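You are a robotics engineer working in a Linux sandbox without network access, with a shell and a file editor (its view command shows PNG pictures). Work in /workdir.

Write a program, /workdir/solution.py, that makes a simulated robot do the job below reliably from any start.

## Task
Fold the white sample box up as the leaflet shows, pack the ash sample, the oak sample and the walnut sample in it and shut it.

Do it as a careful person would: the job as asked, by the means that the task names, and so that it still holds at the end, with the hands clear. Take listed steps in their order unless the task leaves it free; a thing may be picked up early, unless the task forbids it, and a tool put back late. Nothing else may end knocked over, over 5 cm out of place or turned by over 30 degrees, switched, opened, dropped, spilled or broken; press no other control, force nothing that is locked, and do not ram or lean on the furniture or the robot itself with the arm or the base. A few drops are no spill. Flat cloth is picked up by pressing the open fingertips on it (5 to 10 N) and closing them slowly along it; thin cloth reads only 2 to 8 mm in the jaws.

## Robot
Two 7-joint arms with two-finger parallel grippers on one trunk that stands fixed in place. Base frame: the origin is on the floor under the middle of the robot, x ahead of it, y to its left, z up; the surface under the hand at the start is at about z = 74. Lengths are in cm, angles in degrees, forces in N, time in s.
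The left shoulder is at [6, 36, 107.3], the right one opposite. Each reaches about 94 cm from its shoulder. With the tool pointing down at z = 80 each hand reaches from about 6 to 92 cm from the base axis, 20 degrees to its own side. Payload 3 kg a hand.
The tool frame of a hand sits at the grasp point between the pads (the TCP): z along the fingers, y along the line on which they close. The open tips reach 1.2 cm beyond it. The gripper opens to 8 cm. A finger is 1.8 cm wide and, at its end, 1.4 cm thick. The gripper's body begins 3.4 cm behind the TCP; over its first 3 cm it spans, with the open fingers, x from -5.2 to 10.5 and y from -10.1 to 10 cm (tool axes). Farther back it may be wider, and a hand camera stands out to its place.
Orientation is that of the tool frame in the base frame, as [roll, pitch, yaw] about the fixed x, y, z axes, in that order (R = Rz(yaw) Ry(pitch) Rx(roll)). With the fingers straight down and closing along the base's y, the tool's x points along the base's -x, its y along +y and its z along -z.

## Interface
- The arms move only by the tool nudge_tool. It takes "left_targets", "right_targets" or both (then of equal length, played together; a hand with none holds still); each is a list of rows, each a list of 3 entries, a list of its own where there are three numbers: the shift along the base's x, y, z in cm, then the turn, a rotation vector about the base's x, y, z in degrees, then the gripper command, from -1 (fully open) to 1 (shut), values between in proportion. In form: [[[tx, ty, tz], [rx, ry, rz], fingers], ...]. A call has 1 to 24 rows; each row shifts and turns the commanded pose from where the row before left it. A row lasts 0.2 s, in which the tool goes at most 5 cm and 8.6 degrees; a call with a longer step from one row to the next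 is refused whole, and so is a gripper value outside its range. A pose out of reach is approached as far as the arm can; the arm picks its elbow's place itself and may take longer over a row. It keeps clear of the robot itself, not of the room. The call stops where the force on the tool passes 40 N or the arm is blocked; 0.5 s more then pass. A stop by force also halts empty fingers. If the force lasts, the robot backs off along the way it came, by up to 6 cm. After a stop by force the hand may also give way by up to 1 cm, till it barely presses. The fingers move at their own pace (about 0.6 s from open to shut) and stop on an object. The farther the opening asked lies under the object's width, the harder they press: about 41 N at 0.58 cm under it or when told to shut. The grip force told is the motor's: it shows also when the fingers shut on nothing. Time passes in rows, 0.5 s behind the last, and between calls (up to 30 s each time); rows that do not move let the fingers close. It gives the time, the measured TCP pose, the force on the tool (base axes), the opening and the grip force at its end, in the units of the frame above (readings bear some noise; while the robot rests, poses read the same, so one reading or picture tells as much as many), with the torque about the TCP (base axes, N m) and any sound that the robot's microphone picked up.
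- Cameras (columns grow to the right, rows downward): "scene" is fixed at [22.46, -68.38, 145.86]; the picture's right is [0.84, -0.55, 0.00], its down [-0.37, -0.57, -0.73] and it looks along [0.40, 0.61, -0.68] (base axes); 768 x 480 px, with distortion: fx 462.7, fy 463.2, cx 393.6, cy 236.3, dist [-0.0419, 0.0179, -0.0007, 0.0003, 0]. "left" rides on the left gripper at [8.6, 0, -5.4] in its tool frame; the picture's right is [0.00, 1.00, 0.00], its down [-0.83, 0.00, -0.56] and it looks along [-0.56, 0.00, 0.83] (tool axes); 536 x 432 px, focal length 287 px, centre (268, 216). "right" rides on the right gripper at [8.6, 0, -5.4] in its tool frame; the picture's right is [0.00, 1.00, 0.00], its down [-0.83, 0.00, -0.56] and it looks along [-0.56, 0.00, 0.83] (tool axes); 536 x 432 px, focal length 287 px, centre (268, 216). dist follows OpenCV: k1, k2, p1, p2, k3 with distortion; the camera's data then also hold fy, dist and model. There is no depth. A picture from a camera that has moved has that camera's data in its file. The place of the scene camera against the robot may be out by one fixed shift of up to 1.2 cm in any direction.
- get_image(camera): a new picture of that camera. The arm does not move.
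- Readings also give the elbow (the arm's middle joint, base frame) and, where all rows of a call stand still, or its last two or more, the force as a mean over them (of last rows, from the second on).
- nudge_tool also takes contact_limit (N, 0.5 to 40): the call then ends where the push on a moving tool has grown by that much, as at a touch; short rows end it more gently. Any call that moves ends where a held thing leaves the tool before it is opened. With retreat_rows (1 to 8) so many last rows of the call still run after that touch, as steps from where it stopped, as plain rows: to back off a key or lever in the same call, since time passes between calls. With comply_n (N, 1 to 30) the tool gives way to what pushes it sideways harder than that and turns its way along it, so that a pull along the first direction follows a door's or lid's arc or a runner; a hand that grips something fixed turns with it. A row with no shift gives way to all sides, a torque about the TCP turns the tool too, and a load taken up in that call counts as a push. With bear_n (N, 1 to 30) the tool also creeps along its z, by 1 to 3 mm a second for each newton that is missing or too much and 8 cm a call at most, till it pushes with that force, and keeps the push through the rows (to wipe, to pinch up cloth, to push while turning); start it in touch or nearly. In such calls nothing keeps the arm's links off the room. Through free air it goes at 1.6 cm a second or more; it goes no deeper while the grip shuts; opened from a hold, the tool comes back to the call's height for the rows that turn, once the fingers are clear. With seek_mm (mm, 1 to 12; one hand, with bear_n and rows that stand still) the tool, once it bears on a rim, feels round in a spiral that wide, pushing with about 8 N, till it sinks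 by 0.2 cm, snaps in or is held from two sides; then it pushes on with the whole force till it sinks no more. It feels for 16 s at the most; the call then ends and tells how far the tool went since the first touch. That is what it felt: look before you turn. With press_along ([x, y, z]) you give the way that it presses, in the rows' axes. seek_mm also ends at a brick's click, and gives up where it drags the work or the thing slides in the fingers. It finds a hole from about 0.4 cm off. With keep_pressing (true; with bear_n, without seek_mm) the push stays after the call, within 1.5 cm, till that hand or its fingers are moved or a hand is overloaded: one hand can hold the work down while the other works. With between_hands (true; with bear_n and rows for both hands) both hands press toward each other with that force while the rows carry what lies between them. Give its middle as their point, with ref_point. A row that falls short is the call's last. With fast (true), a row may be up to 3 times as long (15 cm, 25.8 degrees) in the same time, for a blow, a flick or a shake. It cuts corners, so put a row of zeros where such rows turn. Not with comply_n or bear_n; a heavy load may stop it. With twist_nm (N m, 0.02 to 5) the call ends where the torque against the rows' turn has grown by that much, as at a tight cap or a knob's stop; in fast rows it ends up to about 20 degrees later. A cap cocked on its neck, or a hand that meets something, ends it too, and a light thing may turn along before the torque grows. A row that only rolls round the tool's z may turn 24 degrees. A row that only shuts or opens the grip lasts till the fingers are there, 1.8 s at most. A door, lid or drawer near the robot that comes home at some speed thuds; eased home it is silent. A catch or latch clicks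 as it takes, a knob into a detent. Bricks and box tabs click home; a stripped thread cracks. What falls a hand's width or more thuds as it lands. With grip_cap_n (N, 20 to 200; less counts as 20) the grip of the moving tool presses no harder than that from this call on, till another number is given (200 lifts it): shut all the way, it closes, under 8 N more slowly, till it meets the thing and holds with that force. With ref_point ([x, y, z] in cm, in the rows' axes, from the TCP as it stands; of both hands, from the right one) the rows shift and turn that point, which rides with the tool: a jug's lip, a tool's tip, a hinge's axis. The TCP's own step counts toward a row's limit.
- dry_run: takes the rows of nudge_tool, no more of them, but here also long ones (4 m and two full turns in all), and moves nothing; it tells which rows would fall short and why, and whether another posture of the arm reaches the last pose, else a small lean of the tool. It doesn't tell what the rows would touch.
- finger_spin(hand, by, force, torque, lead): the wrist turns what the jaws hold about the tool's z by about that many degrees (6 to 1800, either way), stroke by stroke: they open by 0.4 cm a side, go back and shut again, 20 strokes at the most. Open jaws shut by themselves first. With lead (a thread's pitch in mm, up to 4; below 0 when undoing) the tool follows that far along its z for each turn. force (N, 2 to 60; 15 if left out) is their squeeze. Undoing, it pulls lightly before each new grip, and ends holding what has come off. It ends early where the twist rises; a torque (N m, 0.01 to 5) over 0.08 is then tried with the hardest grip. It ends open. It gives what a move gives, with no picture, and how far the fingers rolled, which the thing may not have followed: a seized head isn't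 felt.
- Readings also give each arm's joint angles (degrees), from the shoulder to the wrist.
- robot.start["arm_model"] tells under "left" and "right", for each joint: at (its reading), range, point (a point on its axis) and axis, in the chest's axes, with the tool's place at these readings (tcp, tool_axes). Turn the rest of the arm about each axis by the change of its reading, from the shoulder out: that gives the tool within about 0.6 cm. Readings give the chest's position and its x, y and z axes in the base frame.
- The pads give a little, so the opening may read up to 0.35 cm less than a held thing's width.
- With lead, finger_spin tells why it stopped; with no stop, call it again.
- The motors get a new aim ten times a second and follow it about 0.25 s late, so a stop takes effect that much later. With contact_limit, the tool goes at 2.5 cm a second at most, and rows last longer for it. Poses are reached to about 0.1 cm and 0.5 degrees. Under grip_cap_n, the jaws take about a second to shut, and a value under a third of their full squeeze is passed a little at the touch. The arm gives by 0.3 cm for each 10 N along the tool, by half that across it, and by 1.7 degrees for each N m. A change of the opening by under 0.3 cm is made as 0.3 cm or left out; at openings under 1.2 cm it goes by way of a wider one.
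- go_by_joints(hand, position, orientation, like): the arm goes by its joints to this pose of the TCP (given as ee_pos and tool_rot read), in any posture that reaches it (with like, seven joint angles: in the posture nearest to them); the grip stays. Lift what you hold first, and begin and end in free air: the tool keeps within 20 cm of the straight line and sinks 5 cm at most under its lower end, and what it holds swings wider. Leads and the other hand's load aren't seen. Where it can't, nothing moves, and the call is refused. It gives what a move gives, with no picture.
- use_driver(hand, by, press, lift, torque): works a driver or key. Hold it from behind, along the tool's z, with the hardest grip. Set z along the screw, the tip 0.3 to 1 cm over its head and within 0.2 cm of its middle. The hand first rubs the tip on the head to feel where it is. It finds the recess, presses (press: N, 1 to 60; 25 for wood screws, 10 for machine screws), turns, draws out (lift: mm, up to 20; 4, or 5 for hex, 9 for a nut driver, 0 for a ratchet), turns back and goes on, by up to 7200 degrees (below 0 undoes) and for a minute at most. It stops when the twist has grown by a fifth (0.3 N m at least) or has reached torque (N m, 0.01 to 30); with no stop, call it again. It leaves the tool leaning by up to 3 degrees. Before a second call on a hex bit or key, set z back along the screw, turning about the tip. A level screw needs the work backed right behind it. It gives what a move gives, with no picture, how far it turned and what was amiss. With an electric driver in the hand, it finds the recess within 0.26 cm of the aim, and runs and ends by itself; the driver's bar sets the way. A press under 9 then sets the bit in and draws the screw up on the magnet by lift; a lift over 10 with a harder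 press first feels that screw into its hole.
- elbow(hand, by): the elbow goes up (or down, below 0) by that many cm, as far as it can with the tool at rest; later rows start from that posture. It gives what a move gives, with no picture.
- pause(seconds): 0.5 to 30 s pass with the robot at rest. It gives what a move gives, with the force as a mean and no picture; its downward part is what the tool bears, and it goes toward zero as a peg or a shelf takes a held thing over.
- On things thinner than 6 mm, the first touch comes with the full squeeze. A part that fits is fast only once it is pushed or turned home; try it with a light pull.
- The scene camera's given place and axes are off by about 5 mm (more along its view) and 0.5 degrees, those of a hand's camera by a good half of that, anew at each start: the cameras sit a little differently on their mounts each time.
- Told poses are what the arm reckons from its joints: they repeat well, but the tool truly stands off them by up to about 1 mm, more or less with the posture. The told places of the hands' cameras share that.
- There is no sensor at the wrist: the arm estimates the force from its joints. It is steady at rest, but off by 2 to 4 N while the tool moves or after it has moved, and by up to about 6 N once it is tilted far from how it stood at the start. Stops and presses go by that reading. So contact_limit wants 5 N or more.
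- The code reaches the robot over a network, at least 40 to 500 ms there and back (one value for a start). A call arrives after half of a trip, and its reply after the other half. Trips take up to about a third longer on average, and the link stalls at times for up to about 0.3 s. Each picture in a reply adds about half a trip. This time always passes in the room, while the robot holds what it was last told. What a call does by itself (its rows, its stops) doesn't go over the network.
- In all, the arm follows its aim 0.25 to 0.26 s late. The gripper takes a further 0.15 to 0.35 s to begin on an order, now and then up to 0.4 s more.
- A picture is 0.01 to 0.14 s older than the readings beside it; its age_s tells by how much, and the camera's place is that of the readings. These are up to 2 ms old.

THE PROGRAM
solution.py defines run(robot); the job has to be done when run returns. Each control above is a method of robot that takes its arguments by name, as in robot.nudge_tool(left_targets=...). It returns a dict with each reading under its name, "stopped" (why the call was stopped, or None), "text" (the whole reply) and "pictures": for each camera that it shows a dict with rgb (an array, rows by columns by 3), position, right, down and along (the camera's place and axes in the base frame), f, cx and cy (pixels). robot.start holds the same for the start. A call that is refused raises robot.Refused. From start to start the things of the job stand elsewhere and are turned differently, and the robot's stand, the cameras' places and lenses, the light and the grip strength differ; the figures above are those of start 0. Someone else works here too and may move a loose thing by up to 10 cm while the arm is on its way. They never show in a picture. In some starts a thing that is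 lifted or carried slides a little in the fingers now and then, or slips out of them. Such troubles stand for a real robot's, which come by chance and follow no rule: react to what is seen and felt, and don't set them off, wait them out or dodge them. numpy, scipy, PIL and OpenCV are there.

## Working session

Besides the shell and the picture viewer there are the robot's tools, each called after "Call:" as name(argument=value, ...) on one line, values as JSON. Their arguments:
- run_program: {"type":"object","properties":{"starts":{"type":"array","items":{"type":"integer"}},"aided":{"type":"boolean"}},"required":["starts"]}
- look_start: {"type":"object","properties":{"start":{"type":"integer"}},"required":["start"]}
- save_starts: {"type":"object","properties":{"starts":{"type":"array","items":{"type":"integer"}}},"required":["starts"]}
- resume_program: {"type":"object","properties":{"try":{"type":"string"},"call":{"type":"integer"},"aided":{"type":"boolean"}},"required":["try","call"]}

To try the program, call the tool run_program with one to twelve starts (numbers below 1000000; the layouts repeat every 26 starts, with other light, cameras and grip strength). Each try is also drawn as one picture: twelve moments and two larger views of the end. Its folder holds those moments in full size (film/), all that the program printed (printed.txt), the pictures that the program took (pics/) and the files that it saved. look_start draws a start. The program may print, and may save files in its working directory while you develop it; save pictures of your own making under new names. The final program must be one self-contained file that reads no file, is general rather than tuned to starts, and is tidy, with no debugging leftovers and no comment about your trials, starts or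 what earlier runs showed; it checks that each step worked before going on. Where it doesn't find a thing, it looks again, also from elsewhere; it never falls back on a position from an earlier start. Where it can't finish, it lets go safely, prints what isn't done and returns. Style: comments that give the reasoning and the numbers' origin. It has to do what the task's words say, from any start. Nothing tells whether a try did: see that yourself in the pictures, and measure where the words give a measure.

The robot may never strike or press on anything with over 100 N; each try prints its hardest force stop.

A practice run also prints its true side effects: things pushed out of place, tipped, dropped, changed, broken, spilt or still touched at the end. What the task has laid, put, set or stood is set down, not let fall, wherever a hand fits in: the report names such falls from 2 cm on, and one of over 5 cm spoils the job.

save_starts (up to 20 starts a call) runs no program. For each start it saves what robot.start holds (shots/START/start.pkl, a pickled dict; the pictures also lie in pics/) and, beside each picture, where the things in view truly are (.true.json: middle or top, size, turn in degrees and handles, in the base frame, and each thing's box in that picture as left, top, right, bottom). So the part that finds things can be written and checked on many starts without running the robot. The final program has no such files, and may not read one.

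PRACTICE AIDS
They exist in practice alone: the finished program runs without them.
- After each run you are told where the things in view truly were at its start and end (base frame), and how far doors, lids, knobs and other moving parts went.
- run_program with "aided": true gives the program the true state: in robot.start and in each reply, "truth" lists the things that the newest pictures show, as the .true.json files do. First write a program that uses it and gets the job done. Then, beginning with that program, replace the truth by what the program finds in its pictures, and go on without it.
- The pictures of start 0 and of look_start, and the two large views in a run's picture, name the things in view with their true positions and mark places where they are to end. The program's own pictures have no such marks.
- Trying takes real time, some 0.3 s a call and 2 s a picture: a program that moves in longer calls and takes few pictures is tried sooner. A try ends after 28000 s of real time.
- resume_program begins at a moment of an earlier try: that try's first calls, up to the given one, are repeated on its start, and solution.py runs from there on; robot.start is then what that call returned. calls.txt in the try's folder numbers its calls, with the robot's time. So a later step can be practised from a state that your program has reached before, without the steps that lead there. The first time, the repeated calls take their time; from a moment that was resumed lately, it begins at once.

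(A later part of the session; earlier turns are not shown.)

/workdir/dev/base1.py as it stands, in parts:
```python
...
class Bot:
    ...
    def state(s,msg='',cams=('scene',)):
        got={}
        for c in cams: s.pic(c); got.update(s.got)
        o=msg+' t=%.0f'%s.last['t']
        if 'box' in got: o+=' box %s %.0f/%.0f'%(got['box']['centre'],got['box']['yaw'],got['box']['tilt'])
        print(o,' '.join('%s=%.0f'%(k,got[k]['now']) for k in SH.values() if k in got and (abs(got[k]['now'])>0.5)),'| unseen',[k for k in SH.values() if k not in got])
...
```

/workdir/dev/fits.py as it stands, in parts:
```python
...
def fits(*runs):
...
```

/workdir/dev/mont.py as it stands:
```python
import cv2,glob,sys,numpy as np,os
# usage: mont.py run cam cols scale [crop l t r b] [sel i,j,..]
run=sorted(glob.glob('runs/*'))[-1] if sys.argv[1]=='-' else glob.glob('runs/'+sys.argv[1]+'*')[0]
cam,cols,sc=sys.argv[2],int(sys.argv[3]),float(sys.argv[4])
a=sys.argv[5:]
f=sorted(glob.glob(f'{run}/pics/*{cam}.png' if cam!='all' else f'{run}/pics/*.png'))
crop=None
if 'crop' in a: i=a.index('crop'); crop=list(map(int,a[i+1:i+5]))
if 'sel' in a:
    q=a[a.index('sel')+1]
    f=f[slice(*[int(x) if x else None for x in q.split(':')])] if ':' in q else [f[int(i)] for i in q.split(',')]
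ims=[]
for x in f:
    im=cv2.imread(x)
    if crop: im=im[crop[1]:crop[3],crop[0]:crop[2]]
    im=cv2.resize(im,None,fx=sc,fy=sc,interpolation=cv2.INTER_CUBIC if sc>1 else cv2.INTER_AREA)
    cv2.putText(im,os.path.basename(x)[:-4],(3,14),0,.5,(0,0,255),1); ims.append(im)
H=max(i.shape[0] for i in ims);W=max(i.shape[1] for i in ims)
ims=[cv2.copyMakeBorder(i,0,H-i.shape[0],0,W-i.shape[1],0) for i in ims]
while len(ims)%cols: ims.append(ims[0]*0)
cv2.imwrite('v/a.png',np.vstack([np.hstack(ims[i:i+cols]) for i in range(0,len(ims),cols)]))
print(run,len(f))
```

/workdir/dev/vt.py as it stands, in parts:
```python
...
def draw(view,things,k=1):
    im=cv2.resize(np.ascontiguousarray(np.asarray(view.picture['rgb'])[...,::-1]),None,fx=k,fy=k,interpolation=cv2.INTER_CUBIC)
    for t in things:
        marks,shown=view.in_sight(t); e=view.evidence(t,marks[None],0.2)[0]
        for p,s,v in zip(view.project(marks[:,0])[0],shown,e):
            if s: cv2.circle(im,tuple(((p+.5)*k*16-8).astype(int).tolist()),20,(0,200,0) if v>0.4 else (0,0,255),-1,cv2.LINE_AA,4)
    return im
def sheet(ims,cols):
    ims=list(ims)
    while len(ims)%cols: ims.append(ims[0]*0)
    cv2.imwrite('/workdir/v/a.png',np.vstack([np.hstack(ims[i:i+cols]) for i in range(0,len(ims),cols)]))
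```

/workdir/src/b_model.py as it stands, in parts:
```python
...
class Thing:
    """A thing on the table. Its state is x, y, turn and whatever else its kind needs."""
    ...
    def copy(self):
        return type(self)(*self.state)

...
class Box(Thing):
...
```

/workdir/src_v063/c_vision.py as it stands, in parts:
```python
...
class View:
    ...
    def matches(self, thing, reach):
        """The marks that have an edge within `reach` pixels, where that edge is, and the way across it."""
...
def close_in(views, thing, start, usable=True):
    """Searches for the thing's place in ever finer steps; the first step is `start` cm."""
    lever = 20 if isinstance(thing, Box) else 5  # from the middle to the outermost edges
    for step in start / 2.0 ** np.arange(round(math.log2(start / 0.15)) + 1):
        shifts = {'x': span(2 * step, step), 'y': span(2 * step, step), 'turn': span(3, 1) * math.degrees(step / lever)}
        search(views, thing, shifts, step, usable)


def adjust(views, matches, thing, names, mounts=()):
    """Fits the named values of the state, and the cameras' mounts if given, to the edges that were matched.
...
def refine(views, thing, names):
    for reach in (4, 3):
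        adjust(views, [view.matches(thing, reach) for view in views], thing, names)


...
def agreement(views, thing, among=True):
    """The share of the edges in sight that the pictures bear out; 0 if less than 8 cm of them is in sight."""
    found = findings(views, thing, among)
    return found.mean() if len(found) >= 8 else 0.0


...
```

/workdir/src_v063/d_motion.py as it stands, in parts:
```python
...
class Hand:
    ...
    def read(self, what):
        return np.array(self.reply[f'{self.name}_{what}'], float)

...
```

Call:
run_program(starts=[26,27,28,29,30])

```text
start 26: the program ran to its end; ended at 1339 s after 657 calls; force stops 0; side effects: none; picture: runs/064_start26/film.png
truly, at the start (base frame, cm): white sample box middle [65.9, -13.1, 74.1], turned 166.0 degrees; ash sample middle [54.9, 17.3, 74.8], turned -93.0 degrees; white sample box inside top [65.9, -13.2, 74.3], turned 166.0 degrees; oak sample middle [68.1, 15.6, 74.8], turned -70.0 degrees; walnut sample middle [89.3, 14.6, 74.8], turned -94.0 degrees; white sample box back wall middle [63.2, -23.8, 74.1], turned to -0.0 degrees (shut 90.0, open 0.0); white sample box lid middle [60.5, -34.1, 74.1], turned to 0.0 degrees (shut 90.0, open 0.0); white sample box right back ear middle [51.9, -20.9, 74.1], turned to 0.0 degrees (shut 90.0, open 0.0); white sample box right lid wing middle [50.2, -31.8, 74.1], turned to 0.0 degrees (shut 90.0, open 0.0); white sample box left lid wing middle [70.7, -37.1, 74.1], turned to 0.0 degrees (shut 90.0, open 0.0); white sample box left back ear middle [74.4, -26.7, 74.1], turned to 0.0 degrees (shut 90.0, open 0.0); white sample box lid flap middle [58.0, -43.9, 74.1], turned to 0.0 degrees (shut 90.0, open 0.0);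 white sample box right side middle [54.7, -10.2, 74.1], turned to 0.0 degrees (shut 90.0, open 0.0); white sample box right front ear middle [57.5, 0.7, 74.1], turned to -0.0 degrees (shut 90.0, open 0.0); white sample box left side middle [77.2, -16.0, 74.1], turned to 0.0 degrees (shut 90.0, open 0.0); white sample box inner wall middle [70.1, 3.1, 74.1], turned to -0.0 degrees (shut 90.0, open 0.0)
truly, at the end (base frame, cm): white sample box back wall middle [60.2, -12.3, 76.6], turned to 87.5 degrees (shut 90.0, open 0.0); white sample box wall top middle [60.0, 4.8, 79.1], turned to 89.4 degrees (shut 90.0, open 0.0); white sample box right lid wing middle [51.4, -4.1, 76.9], turned to 90.8 degrees (shut 90.0, open 0.0); white sample box lid middle [60.1, -4.2, 78.8], turned to 94.3 degrees (shut 90.0, open 0.0); white sample box right side middle [50.9, -3.7, 76.6], turned to 90.1 degrees (shut 90.0, open 0.0); white sample box front wall middle [59.9, 5.1, 76.6], turned to 89.4 degrees (shut 90.0, open 0.0); white sample box inner wall middle [60.0, 4.4, 76.6], turned to 89.7 degrees (shut 90.0, open 0.0); white sample box lid flap middle [60.0, 4.0, 76.5], turned to 85.4 degrees (shut 90.0, open 0.0); white sample box left lid wing middle [68.8, -3.8, 76.9], turned to 89.6 degrees (shut 90.0, open 0.0)
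truly, parts that move: white sample box back wall turns from 90 (shut) to 0 (open) degrees: -0 at the start, -1.8 to 90.5 on the way, 87.5 at the end; white sample box lid turns from 90 (shut) to 0 (open) degrees: 0 at the start, -0.7 to 94.3 on the way, 94.3 at the end; white sample box right back ear turns from 90 (shut) to 0 (open) degrees: 0 at the start, -8.9 to 147.8 on the way, 89.4 at the end; white sample box right lid wing turns from 90 (shut) to 0 (open) degrees: 0 at the start, 0 to 152.5 on the way, 90.8 at the end; white sample box left lid wing turns from 90 (shut) to 0 (open) degrees: 0 at the start, 0 to 150.5 on the way, 89.6 at the end; white sample box left back ear turns from 90 (shut) to 0 (open) degrees: 0 at the start, -6.8 to 149.2 on the way, 89.4 at the end; white sample box lid flap turns from 90 (shut) to 0 (open) degrees: 0 at the start, 0 to 105.4 on the way, 85.4 at the end; white sample box right side turns from 90 (shut) to 0 (open) degrees: 0 at the start, 0 to 140.3 on the way, 90.1 at the end
The box is folded, packed and shut.

start 27: the program ran to its end; ended at 1336 s after 711 calls; force stops 1, the hardest at 40 N; side effects: none; picture: runs/064_start27/film.png
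truly, at the start (base frame, cm): white sample box middle [66.2, -1.2, 74.1], turned 133.0 degrees; ash sample middle [46.1, 34.1, 74.8], turned -84.0 degrees; white sample box inside top [66.1, -1.3, 74.3], turned 133.0 degrees; oak sample middle [53.5, 22.4, 74.8], turned -17.0 degrees; walnut sample middle [83.2, 24.0, 74.8], turned 80.0 degrees; white sample box right lid wing middle [42.9, -8.4, 74.1], turned to 0.0 degrees (shut 90.0, open 0.0); white sample box right back ear middle [50.2, -0.2, 74.1], turned to 0.0 degrees (shut 90.0, open 0.0); white sample box lid middle [50.3, -16.0, 74.1], turned to 0.0 degrees (shut 90.0, open 0.0); white sample box back wall middle [58.1, -8.8, 74.1], turned to -0.0 degrees (shut 90.0, open 0.0); white sample box lid flap middle [42.9, -22.9, 74.1], turned to 0.0 degrees (shut 90.0, open 0.0); white sample box right front ear middle [66.6, 14.9, 74.1], turned to -0.0 degrees (shut 90.0, open 0.0); white sample box right side middle [58.3, 7.3, 74.1], turned to 0.0 degrees (shut 90.0, open 0.0); white sample box left lid wing middle [57.3, -24.0, 74.1], turned to 0.0 degrees (shut 90.0, open 0.0); white sample box left back ear middle [66.0, -17.3, 74.1], turned to 0.0 degrees (shut 90.0, open 0.0); white sample box left side middle [74.2, -9.7, 74.1], turned to 0.0 degrees (shut 90.0, open 0.0); white sample box front wall middle [74.4, 6.4, 74.1], turned to -0.0 degrees (shut 90.0, open 0.0)
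truly, at the end (base frame, cm): white sample box back wall middle [57.8, -12.6, 76.6], turned to 87.5 degrees (shut 90.0, open 0.0); white sample box wall top middle [57.7, 4.5, 79.1], turned to 88.4 degrees (shut 90.0, open 0.0); white sample box lid middle [57.7, -4.5, 78.8], turned to 94.1 degrees (shut 90.0, open 0.0); white sample box right lid wing middle [49.0, -4.3, 76.9], turned to 87.9 degrees (shut 90.0, open 0.0); white sample box right side middle [48.6, -3.9, 76.6], turned to 90.2 degrees (shut 90.0, open 0.0); white sample box front wall middle [57.7, 4.9, 76.6], turned to 89.4 degrees (shut 90.0, open 0.0); white sample box inner wall middle [57.7, 4.2, 76.7], turned to 90.8 degrees (shut 90.0, open 0.0); white sample box lid flap middle [57.7, 3.7, 76.6], turned to 85.6 degrees (shut 90.0, open 0.0); white sample box left lid wing middle [66.5, -4.2, 76.9], turned to 89.6 degrees (shut 90.0, open 0.0); white sample box left side middle [66.9, -3.7, 76.6], turned to 89.5 degrees (shut 90.0, open 0.0)
truly, parts that move: white sample box right lid wing turns from 90 (shut) to 0 (open) degrees: 0 at the start, 0 to 145.4 on the way, 87.9 at the end; white sample box right back ear turns from 90 (shut) to 0 (open) degrees: 0 at the start, -7 to 148.8 on the way, 89.4 at the end; white sample box lid turns from 90 (shut) to 0 (open) degrees: 0 at the start, -0.6 to 94.1 on the way, 94.1 at the end; white sample box back wall turns from 90 (shut) to 0 (open) degrees: -0 at the start, -1.9 to 90.5 on the way, 87.5 at the end; white sample box lid flap turns from 90 (shut) to 0 (open) degrees: 0 at the start, 0 to 103.9 on the way, 85.6 at the end; white sample box right front ear turns from 90 (shut) to 0 (open) degrees: -0 at the start, -6.8 to 149.9 on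 the way, 89.6 at the end; white sample box right side turns from 90 (shut) to 0 (open) degrees: 0 at the start, -0.1 to 139.4 on the way, 90.2 at the end; white sample box left lid wing turns from 90 (shut) to 0 (open) degrees: 0 at the start, 0 to 151.3 on the way, 89.6 at the end
The box is folded, packed and shut.

start 28: the program ran to its end; ended at 109 s after 68 calls; force stops 0; side effects: none; picture: runs/064_start28/film.png
truly, at the start (base frame, cm): white sample box middle [61.4, -13.2, 74.1], turned 162.0 degrees; ash sample middle [53.7, 20.1, 74.8], turned -56.0 degrees; white sample box inside top [61.4, -13.4, 74.3], turned 162.0 degrees; oak sample middle [69.7, 24.7, 74.8], turned -73.0 degrees; walnut sample middle [78.5, 8.8, 74.8], turned -124.0 degrees; white sample box back wall middle [58.0, -23.8, 74.1], turned to -0.0 degrees (shut 90.0, open 0.0); white sample box left back ear middle [69.0, -27.3, 74.1], turned to 0.0 degrees (shut 90.0, open 0.0); white sample box right back ear middle [47.0, -20.1, 74.1], turned to 0.0 degrees (shut 90.0, open 0.0); white sample box left side middle [72.5, -16.8, 74.1], turned to 0.0 degrees (shut 90.0, open 0.0); white sample box right side middle [50.4, -9.6, 74.1], turned to 0.0 degrees (shut 90.0, open 0.0); white sample box lid middle [54.7, -33.9, 74.1], turned to 0.0 degrees (shut 90.0, open 0.0); white sample box front wall middle [64.9, -2.6, 74.1], turned to -0.0 degrees (shut 90.0, open 0.0); white sample box left lid wing middle [64.6, -37.5, 74.1], turned to 0.0 degrees (shut 90.0, open 0.0); white sample box right lid wing middle [44.5, -30.9, 74.1], turned to 0.0 degrees (shut 90.0, open 0.0); white sample box wall top middle [65.8, 0.0, 74.1], turned to -0.0 degrees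 (shut 90.0, open 0.0); white sample box left front ear middle [76.0, -6.1, 74.1], turned to -0.0 degrees (shut 90.0, open 0.0)
truly, at the end (base frame, cm): white sample box middle [61.4, -13.2, 74.1], turned 162.0 degrees; ash sample middle [49.7, 24.9, 74.8], turned -90.0 degrees; white sample box inside top [61.4, -13.4, 74.3], turned 162.0 degrees; oak sample middle [69.7, 24.7, 74.8], turned -73.0 degrees; walnut sample middle [57.6, 24.8, 74.8], turned -91.0 degrees; white sample box right lid wing middle [44.5, -30.9, 74.1], turned to 0.0 degrees (shut 90.0, open 0.0); white sample box lid middle [54.7, -33.9, 74.1], turned to 0.0 degrees (shut 90.0, open 0.0); white sample box lid flap middle [51.5, -43.5, 74.1], turned to 0.0 degrees (shut 90.0, open 0.0); white sample box right back ear middle [47.0, -20.1, 74.1], turned to 0.0 degrees (shut 90.0, open 0.0); white sample box back wall middle [58.0, -23.8, 74.1], turned to -0.0 degrees (shut 90.0, open 0.0); white sample box left lid wing middle [64.6, -37.5, 74.1], turned to 0.0 degrees (shut 90.0, open 0.0); white sample box left back ear middle [69.0, -27.3, 74.1], turned to 0.0 degrees (shut 90.0, open 0.0); white sample box right side middle [50.4, -9.6, 74.1], turned to 0.0 degrees (shut 90.0, open 0.0); white sample box left side middle [72.5, -16.8, 74.1], turned to 0.0 degrees (shut 90.0, open 0.0); white sample box right front ear middle [53.9, 1.1, 74.1], turned to -0.0 degrees (shut 90.0, open 0.0)
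truly, parts that move: white sample box back wall turns from 90 (shut) to 0 (open) degrees: -0 at the start, -0 to -0 on the way, -0 at the end; white sample box left back ear turns from 90 (shut) to 0 (open) degrees: 0 at the start, 0 to 0 on the way, 0 at the end; white sample box right back ear turns from 90 (shut) to 0 (open) degrees: 0 at the start, 0 to 0 on the way, 0 at the end; white sample box left side turns from 90 (shut) to 0 (open) degrees: 0 at the start, 0 to 0 on the way, 0 at the end; white sample box right side turns from 90 (shut) to 0 (open) degrees: 0 at the start, 0 to 0 on the way, 0 at the end; white sample box lid turns from 90 (shut) to 0 (open) degrees: 0 at the start, 0 to 0 on the way, 0 at the end; white sample box front wall turns from 90 (shut) to 0 (open) degrees: -0 at the start, -0 to -0 on the way, -0 at the end; white sample box left lid wing turns from 90 (shut) to 0 (open) degrees: 0 at the start, 0 to 0 on the way, 0 at the end
Gave up at: finding the blank again. Not done: place blank, calibrate, fold sides, fold ears, fold front, fold lid rims, raise back, pack, shut

start 29: the program ran to its end; ended at 1180 s after 608 calls; force stops 0; side effects: none; picture: runs/064_start29/film.png
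truly, at the start (base frame, cm): white sample box middle [62.6, -19.1, 74.1], turned -179.0 degrees; ash sample middle [60.1, 8.2, 74.8], turned 53.0 degrees; white sample box inside top [62.6, -19.2, 74.3], turned -179.0 degrees; oak sample middle [59.4, 17.9, 74.8], turned 5.0 degrees; walnut sample middle [76.0, 12.8, 74.8], turned -74.0 degrees; white sample box right side middle [51.0, -19.3, 74.1], turned to 0.0 degrees (shut 90.0, open 0.0); white sample box right back ear middle [51.2, -30.4, 74.1], turned to 0.0 degrees (shut 90.0, open 0.0); white sample box back wall middle [62.8, -30.2, 74.1], turned to -0.0 degrees (shut 90.0, open 0.0); white sample box right front ear middle [50.7, -8.1, 74.1], turned to -0.0 degrees (shut 90.0, open 0.0); white sample box right lid wing middle [52.5, -41.3, 74.1], turned to 0.0 degrees (shut 90.0, open 0.0); white sample box front wall middle [62.3, -7.9, 74.1], turned to -0.0 degrees (shut 90.0, open 0.0); white sample box lid middle [63.1, -40.8, 74.1], turned to 0.0 degrees (shut 90.0, open 0.0); white sample box inner wall middle [62.2, -2.4, 74.1], turned to -0.0 degrees (shut 90.0, open 0.0); white sample box wall top middle [62.3, -5.2, 74.1], turned to -0.0 degrees (shut 90.0, open 0.0); white sample box left side middle [74.2, -18.8, 74.1], turned to 0.0 degrees (shut 90.0, open 0.0); white sample box left back ear middle [74.4, -29.9, 74.1], turned to 0.0 degrees (shut 90.0, open 0.0)
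truly, at the end (base frame, cm): white sample box middle [60.8, -3.3, 74.1], turned 179.0 degrees; white sample box back wall middle [60.7, -12.1, 76.6], turned to 88.3 degrees (shut 90.0, open 0.0); white sample box wall top middle [60.8, 5.0, 79.1], turned to 88.1 degrees (shut 90.0, open 0.0); white sample box right lid wing middle [52.1, -3.6, 76.9], turned to 91.7 degrees (shut 90.0, open 0.0); white sample box lid middle [60.8, -4.0, 78.8], turned to 93.6 degrees (shut 90.0, open 0.0); white sample box right side middle [51.6, -3.2, 76.6], turned to 90.0 degrees (shut 90.0, open 0.0); white sample box front wall middle [60.8, 5.4, 76.6], turned to 89.4 degrees (shut 90.0, open 0.0); white sample box inner wall middle [60.8, 4.6, 76.7], turned to 91.0 degrees (shut 90.0, open 0.0); white sample box left lid wing middle [69.5, -3.8, 76.9], turned to 90.0 degrees (shut 90.0, open 0.0)
truly, parts that move: white sample box right side turns from 90 (shut) to 0 (open) degrees: 0 at the start, 0 to 140.3 on the way, 90 at the end; white sample box right back ear turns from 90 (shut) to 0 (open) degrees: 0 at the start, -9.1 to 148.1 on the way, 89.5 at the end; white sample box back wall turns from 90 (shut) to 0 (open) degrees: -0 at the start, -1.9 to 90.5 on the way, 88.3 at the end; white sample box right front ear turns from 90 (shut) to 0 (open) degrees: -0 at the start, -8.8 to 148.4 on the way, 89.6 at the end; white sample box right lid wing turns from 90 (shut) to 0 (open) degrees: 0 at the start, 0 to 153.6 on the way, 91.7 at the end; white sample box front wall turns from 90 (shut) to 0 (open) degrees: -0 at the start, -0 to 90.6 on the way, 89.4 at the end; white sample box lid turns from 90 (shut) to 0 (open) degrees: 0 at the start, -0.4 to 93.6 on the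 way, 93.6 at the end; white sample box inner wall turns from 90 (shut) to 0 (open) degrees: -0 at the start, -0 to 108.5 on the way, 91 at the end
The box is folded, packed and shut.

start 30: the program ran to its end; ended at 1116 s after 572 calls; force stops 0; side effects: none; picture: runs/064_start30/film.png
truly, at the start (base frame, cm): white sample box middle [62.4, -9.8, 74.1], turned 150.0 degrees; ash sample middle [54.0, 33.5, 74.8], turned -160.0 degrees; white sample box inside top [62.3, -9.9, 74.3], turned 150.0 degrees; oak sample middle [59.6, 21.6, 74.8], turned -139.0 degrees; walnut sample middle [81.2, 23.8, 74.8], turned 8.0 degrees; white sample box back wall middle [56.9, -19.5, 74.1], turned to -0.0 degrees (shut 90.0, open 0.0); white sample box right front ear middle [57.9, 5.7, 74.1], turned to -0.0 degrees (shut 90.0, open 0.0); white sample box left back ear middle [67.0, -25.2, 74.1], turned to 0.0 degrees (shut 90.0, open 0.0); white sample box right back ear middle [46.8, -13.7, 74.1], turned to 0.0 degrees (shut 90.0, open 0.0); white sample box left side middle [72.5, -15.6, 74.1], turned to 0.0 degrees (shut 90.0, open 0.0); white sample box right side middle [52.3, -4.0, 74.1], turned to 0.0 degrees (shut 90.0, open 0.0); white sample box lid middle [51.6, -28.7, 74.1], turned to -0.0 degrees (shut 90.0, open 0.0); white sample box front wall middle [67.9, -0.1, 74.1], turned to -0.0 degrees (shut 90.0, open 0.0); white sample box left lid wing middle [60.7, -34.2, 74.1], turned to 0.0 degrees (shut 90.0, open 0.0); white sample box right lid wing middle [42.2, -23.7, 74.1], turned to 0.0 degrees (shut 90.0, open 0.0); white sample box wall top middle [69.3, 2.3, 74.1], turned to -0.0 degrees (shut 90.0, open 0.0)
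truly, at the end (base frame, cm): walnut sample middle [81.2, 23.8, 74.8], turned 8.0 degrees; white sample box back wall middle [55.1, -11.5, 76.6], turned to 87.6 degrees (shut 90.0, open 0.0); white sample box wall top middle [55.2, 5.6, 79.1], turned to 88.1 degrees (shut 90.0, open 0.0); white sample box front wall middle [55.2, 5.9, 76.6], turned to 89.4 degrees (shut 90.0, open 0.0); white sample box inner wall middle [55.2, 5.2, 76.7], turned to 91.0 degrees (shut 90.0, open 0.0); white sample box lid middle [55.2, -3.5, 78.7], turned to 94.8 degrees (shut 90.0, open 0.0); white sample box right lid wing middle [46.5, -3.2, 76.8], turned to 90.2 degrees (shut 90.0, open 0.0); white sample box right side middle [46.0, -2.7, 76.6], turned to 89.8 degrees (shut 90.0, open 0.0); white sample box left lid wing middle [63.9, -3.3, 76.8], turned to 89.8 degrees (shut 90.0, open 0.0); white sample box left side middle [64.4, -2.8, 76.6], turned to 89.7 degrees (shut 90.0, open 0.0)
truly, parts that move: white sample box back wall turns from 90 (shut) to 0 (open) degrees: -0 at the start, -1.9 to 90.5 on the way, 87.6 at the end; white sample box right front ear turns from 90 (shut) to 0 (open) degrees: -0 at the start, -8.6 to 149.1 on the way, 89.6 at the end; white sample box left back ear turns from 90 (shut) to 0 (open) degrees: 0 at the start, -5.9 to 148.7 on the way, 89.4 at the end; white sample box right back ear turns from 90 (shut) to 0 (open) degrees: 0 at the start, -8.8 to 149 on the way, 89.4 at the end; white sample box left side turns from 90 (shut) to 0 (open) degrees: 0 at the start, 0 to 138.4 on the way, 89.7 at the end; white sample box right side turns from 90 (shut) to 0 (open) degrees: 0 at the start, -0.3 to 140.2 on the way, 89.8 at the end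; white sample box lid turns from 90 (shut) to 0 (open) degrees: -0 at the start, -0.5 to 94.8 on the way, 94.8 at the end; white sample box front wall turns from 90 (shut) to 0 (open) degrees: -0 at the start, -0 to 90.6 on the way, 89.4 at the end
The box is folded, packed and shut.
```

```bash
cd /workdir && cut -c1-220 runs/064_start28/trace.txt; echo; grep -E "samples|##" runs/064_start30/trace.txt | cut -c1-220
```

```text
[0 0s] ## survey
[15 18s] box [ 61.4 -13.3 -17.7] None edge 43.6 obstacles 3038 [ 86.6 -65. ] [99.4 19.8]
[15 18s] ## clear_table
[20 28s] samples [ 53.1  20.3 124.4] fit 1.00; [ 69.2  24.9 107.2] fit 1.00 cpu 1.1
[23 32s] samples [ 69.   25.  107.7] fit 1.00; [78.1  9.  55.7] fit 0.93 cpu 1.3
[26 38s] samples [ 53.3  20.6 124.3] fit 1.00 cpu 0.2
[38 57s] samples [49.1 25.1 90.1] fit 1.00; [ 69.2  24.9 107.1] fit 1.00 cpu 1.2
[41 62s] samples [ 69.1  25.  107.7] fit 1.00; [78.   8.9 55.7] fit 0.93 cpu 1.2
[44 69s] samples [78.5  9.5 59.4] fit 0.90 cpu 0.1
[57 91s] samples [49.1 25.2 90.2] fit 1.00; [ 69.3  24.9 106.8] fit 1.00; [57.  25.1 88.7] fit 1.00 cpu 1.1
[59 96s] ## place_blank
[63 100s] fit FAIL ag 0.57 [ 61.4 -13.3 -17.7]  cpu 1.7
[66 105s] fit FAIL ag 0.64 [ 61.4 -13.3 -17.7]  cpu 1.5
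[68 109s] ## end

[0 0s] ## survey
[15 18s] ## clear_table
[20 27s] samples [54.1 33.9 19.6] fit 1.00; [59.7 21.8 41.2] fit 0.93 cpu 1.2
[23 31s] samples [81.3 24.1  7.7] fit 1.00 cpu 1.2
[26 38s] samples [59.8 21.2 41.2] fit 1.00 cpu 0.1
[38 57s] samples [53.  23.2 -0.1] fit 1.00; [54.2 33.9 19.7] fit 1.00 cpu 1.1
[41 62s] samples [81.4 24.2  7.9] fit 1.00 cpu 1.1
[43 68s] ## place_blank
[97 167s] ## calibrate
[115 191s] ## fold_sides
[205 373s] ## fold_ears
[265 516s] ## fold_front
[315 617s] ## fold_lid_rims
[410 812s] ## raise_back
[436 874s] ## pack
[443 887s] samples [52.9 22.8 -0.1] fit 1.00; [54.  33.4 19.8] fit 1.00 cpu 1.2
[446 892s] samples [81.2 23.8  8. ] fit 1.00 cpu 1.2
[449 897s] samples [54.1 33.3 19.7] fit 1.00 cpu 0.1
[470 926s] samples [59.  -4.2 89.7] fit 0.97 cpu 0.5
[474 931s] samples [52.9 22.8 -0.1] fit 1.00; [59.  -4.4 89.6] fit 1.00 cpu 1.0
[477 936s] samples [81.2 23.8  8.2] fit 1.00 cpu 1.2
[480 941s] samples [52.9 22.7 -0. ] fit 1.00 cpu 0.2
[501 970s] samples [51.6 -4.  89.7] fit 1.00; [58.9 -4.2 89.7] fit 1.00 cpu 0.5
[505 976s] samples [59.  -4.5 89.5] fit 0.97; [51.4  4.2 -1.5] fit 0.90 cpu 1.2
[509 984s] ## shut
[524 1001s] ## raise_back
[572 1116s] ## end
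```

```bash
cd /workdir && python3 dev/mont.py 064_start28 all 4 0.7
```

```text
runs/064_start28 16
```

View /workdir/v/a.png

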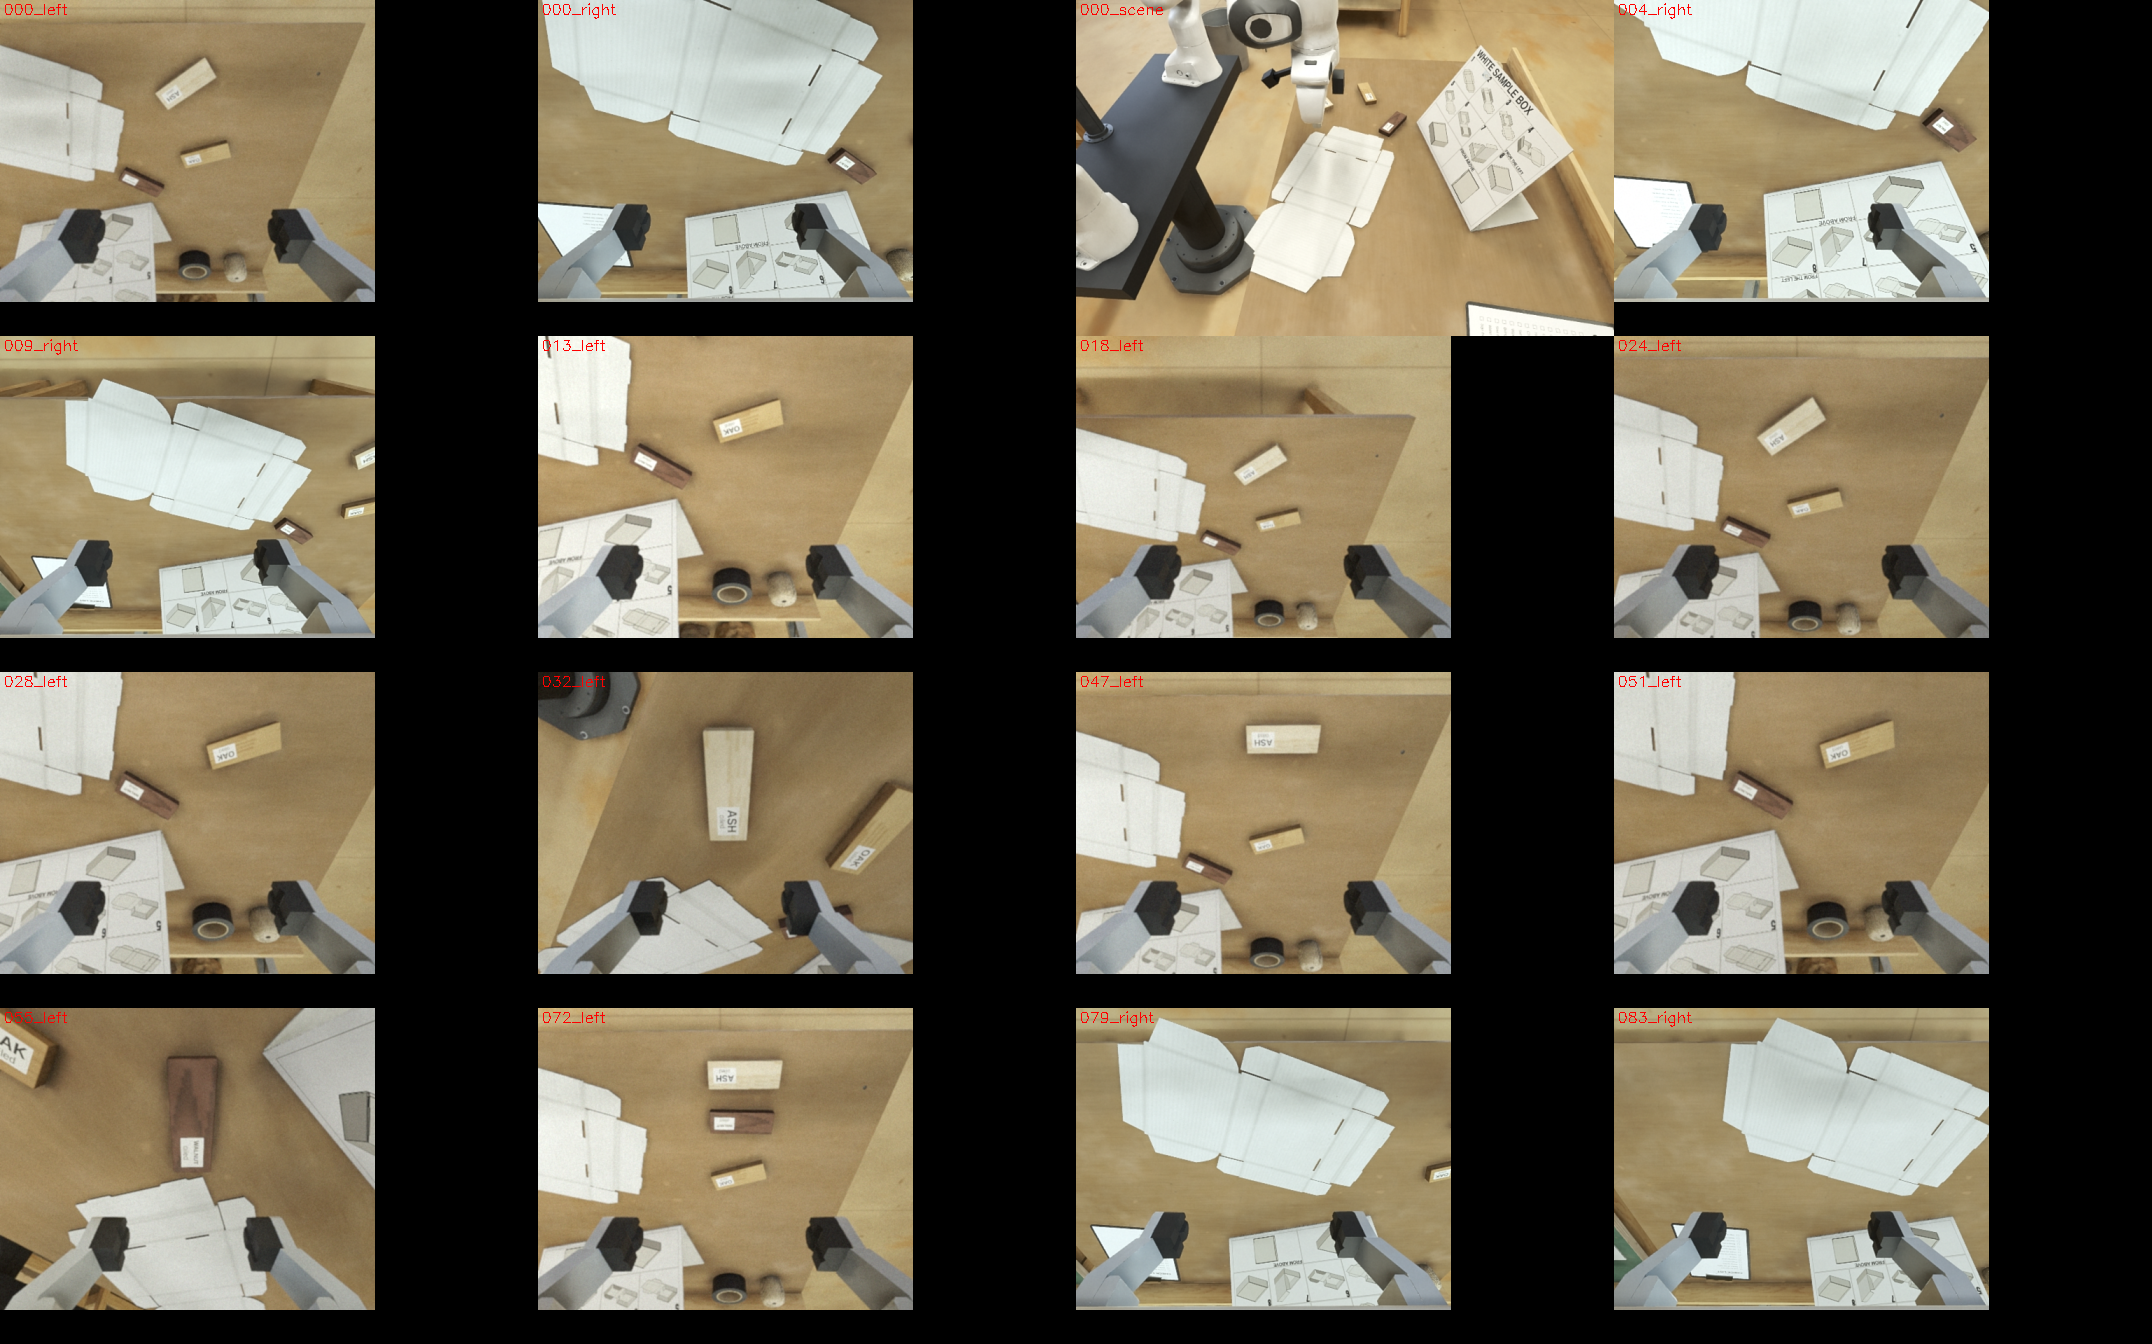

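```bash
cd /workdir && cat dev/vt.py | head -60; cat > /tmp/a.py <<'EOF'
exec(open('/workdir/dev/fits.py').read())
F=fits('064_start28')
for f in F:
    v=f['views']; known=Box(*f['before'])
    for usable,distance in ((True,0.6),(True,0.15),(True,1.2)):
        box=known.copy(); close_in(v,box,distance); a=agreement(v,box); s0=box.state[:3].copy(); refine(v,box,Thing.NAMES); print(s0,'%.2f'%a,box.state[:3],'%.2f'%agreement(v,box))
EOF
python3 /tmp/a.py
```

```text
import sys,glob,json,pickle,time
import numpy as np,cv2
np.set_printoptions(suppress=True,linewidth=200,precision=2)
exec(''.join(open('/workdir/src/'+f).read() for f in ('a_base.py','b_model.py','c_vision.py')))
def start(s):
    st=pickle.load(open(f'/workdir/shots/{s}/start.pkl','rb')); T={}
    for f in glob.glob(f'/workdir/shots/{s}/pics/*.true.json'):
        for t in json.load(open(f))['things']: T[t['name']]=t
    return {c:View(st['pictures'][c],np.zeros(6)) for c in ('left','right')},T
def draw(view,things,k=1):
    im=cv2.resize(np.ascontiguousarray(np.asarray(view.picture['rgb'])[...,::-1]),None,fx=k,fy=k,interpolation=cv2.INTER_CUBIC)
    for t in things:
        marks,shown=view.in_sight(t); e=view.evidence(t,marks[None],0.2)[0]
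        for p,s,v in zip(view.project(marks[:,0])[0],shown,e):
            if s: cv2.circle(im,tuple(((p+.5)*k*16-8).astype(int).tolist()),20,(0,200,0) if v>0.4 else (0,0,255),-1,cv2.LINE_AA,4)
    return im
def sheet(ims,cols):
    ims=list(ims)
    while len(ims)%cols: ims.append(ims[0]*0)
    cv2.imwrite('/workdir/v/a.png',np.vstack([np.hstack(ims[i:i+cols]) for i in range(0,len(ims),cols)]))
[ 61.43 -13.61 -18.17] 0.71 [ 61.81 -13.11 -17.97] 0.54
[ 61.73 -13.16 -18.17] 0.74 [ 61.84 -13.01 -18.01] 0.52
[ 61.43 -13.61 -18.17] 0.71 [ 61.81 -13.11 -17.97] 0.54
[ 61.58 -13.31 -17.74] 0.72 [ 61.81 -13.29 -18.01] 0.52
[ 61.58 -13.31 -17.74] 0.72 [ 61.81 -13.29 -18.01] 0.52
[ 61.58 -13.31 -17.74] 0.72 [ 61.81 -13.29 -18.01] 0.52
```

```bash
cd /workdir && cat > /tmp/a.py <<'EOF'
exec(open('/workdir/dev/fits.py').read())
F=fits('064_start28'); ims=[]
for f in F:
    v=f['views']; box=Box(*f['before']); close_in(v,box,0.6); refine(v,box,Thing.NAMES); ims.append(draw(v[0],[box],2)[:600])
    m=v[0].mount; 
    for r in (4,3): adjust(v,[v[0].matches(box,r)],box,['x','y'],[m])
    print(m,box.state[:3],agreement(v,box)); ims.append(draw(v[0],[box],2)[:600])
sheet(ims,2)
EOF
python3 /tmp/a.py; grep -h "mounts" runs/05[3-8]*/trace.txt runs/064*/trace.txt | sed 's/.*mounts//' ; grep -h "fit" runs/05[3-8]*/trace.txt runs/064*/trace.txt | awk '{print $6}' | sort -n | head -60 | tr '\n' ' '
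```

```text
[ 0.1   0.33 -0.72 -0.18 -0.06 -0.05] [ 61.78 -13.41 -17.97] 0.99375
[ 0.07  0.3  -0.77 -0.25 -0.17 -0.05] [ 61.76 -13.53 -18.01] 0.9868421052631579
 [ 0.14  0.14  0.15  0.37 -0.68 -0.1 ] [ 0.34  0.24 -0.2   0.39 -0.03 -0.33]
 [-0.12  0.04 -0.17 -0.01 -0.04  0.07] [ 0.59 -0.05 -0.04 -0.27 -0.11 -0.2 ]
 [ 0.38  0.79 -0.62  0.29 -0.15 -0.02] [ 0.02 -0.03 -0.31  0.45  0.06  0.16]
 [ 0.19  0.22  0.09  0.02 -0.36 -0.06] [-0.18  0.36  0.59 -0.1  -0.17 -0.27]
 [ 0.15 -0.18 -0.25 -0.13  0.09 -0.01] [ 0.55 -0.77 -0.91 -0.85 -0.38  0.04]
 [ 0.75  0.36  0.07  0.   -0.24 -0.16] [ 0.31  0.36  0.51  0.67 -0.25 -0.23]
 [ 0.13 -0.16 -0.14 -0.42 -0.19  0.05] [ 0.43  0.32  0.45  0.02 -0.26 -0.33]
 [ 0.15  0.22 -0.49 -0.05 -0.41  0.15] [-0.18  0.24 -0.12  0.3   0.25 -0.27]
 [-0.18 -0.   -0.16 -0.41  0.05 -0.06] [ 0.75  0.05  0.02 -0.15 -0.77 -0.31]
 [-0.12 -0.   -0.31 -0.1  -0.07  0.12] [-0.13 -0.02  0.07  0.2   0.25 -0.01]
 [-0.05 -0.13  0.07 -0.17  0.44  0.1 ] [ 0.46  0.28 -0.31 -0.08 -0.52 -0.2 ]
 [-0.06  0.03  0.26  0.    0.14  0.13] [ 0.04  0.28 -0.3   0.01 -0.35 -0.35]
 [-0.28  0.05 -0.39  0.5   0.15  0.03] [-0.26 -0.   -0.02 -0.13  0.47  0.28]
 [-0.36 -0.02 -0.27 -0.02  0.53  0.12] [-0.25 -0.17  0.56 -0.06  0.15  0.11]
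 [-0.49  0.25 -0.06  0.53  0.38  0.19] [-0.39 -0.13 -0.46 -0.3   0.38  0.26]
 [-0.25  0.24 -0.13  0.03  0.36  0.04] [ 0.04 -0.   -0.36 -0.48  0.37  0.33]
 [-0.04  0.17 -0.34 -0.12  0.2  -0.06] [ 0.52 -0.29 -0.13 -0.17 -0.09  0.17]
 [-0.01 -0.28 -0.28 -0.31  0.11  0.03] [ 0.5  -0.05  0.   -0.16 -0.39 -0.16]
 [-0.    0.1   0.17 -0.21 -0.65 -0.12] [ 0.78  0.24 -0.11  0.37 -0.07 -0.25]
 [ 0.1  -0.14 -0.34  0.02  0.   -0.22] [ 0.08 -0.17  0.39  0.48 -0.52 -0.19]
 [-0.02  0.28 -0.27  0.17  0.01  0.04] [ 0.09  0.03 -0.09 -0.06 -0.01 -0.01]
 [-0.41 -0.12  0.09  0.31  0.65  0.4 ] [ 0.16 -0.1   0.45  0.07  0.3   0.14]
 [-0.16  0.16 -0.08  0.01  0.42  0.28] [ 0.34 -0.23 -0.62 -0.11  0.06  0.01]
 [ 0.22  0.07 -0.03  0.07 -0.19  0.09] [ 0.06  0.35  0.04 -0.09  0.04 -0.19]
 [ 0.24  0.35 -0.18  0.43  0.15  0.2 ] [-0.18  0.16  0.17 -0.24  0.48  0.13]
 [0.19 0.2  0.48 0.17 0.07 0.15] [-0.06 -0.02 -0.12 -0.06  0.2   0.01]
 [ 0.16  0.31  0.07 -0.06  0.55  0.14] [ 0.35 -0.04 -0.05  0.29 -0.14  0.01]
 [-0.04 -0.05 -0.62  0.06  0.04  0.1 ] [ 0.01  0.06 -0.1   0.12 -0.05 -0.04]
 [-0.21  0.39  0.62 -0.08  0.25 -0.09] [ 0.08 -0.22 -0.37 -0.1   0.21  0.22]
 [-0.48 -0.19  0.16 -0.1   0.15  0.05] [ 0.08 -0.11 -0.13 -0.38 -0.23 -0.14]
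-9. -2.3] -0.4] -0.3] -0.2] -0.1] -0.1] -0.1] -0.1] -0. 0.2] 0.2] 0.27 0.28 0.57 0.61 0.62 0.62 0.64 0.68 0.68 0.69 0.69 0.70 0.70 0.70 0.71 0.72 0.77 0.77 0.77 0.78 0.78 0.79 0.79 0.79 0.80 0.80 0.80 0.80 0.81 0.81 0.81 0.81 0.81 0.81 0.82 0.82 0.82 0.82 0.82 0.82 0.82 0.82 0.82 0.82 0.82 0.83 0.83 0.83 
```

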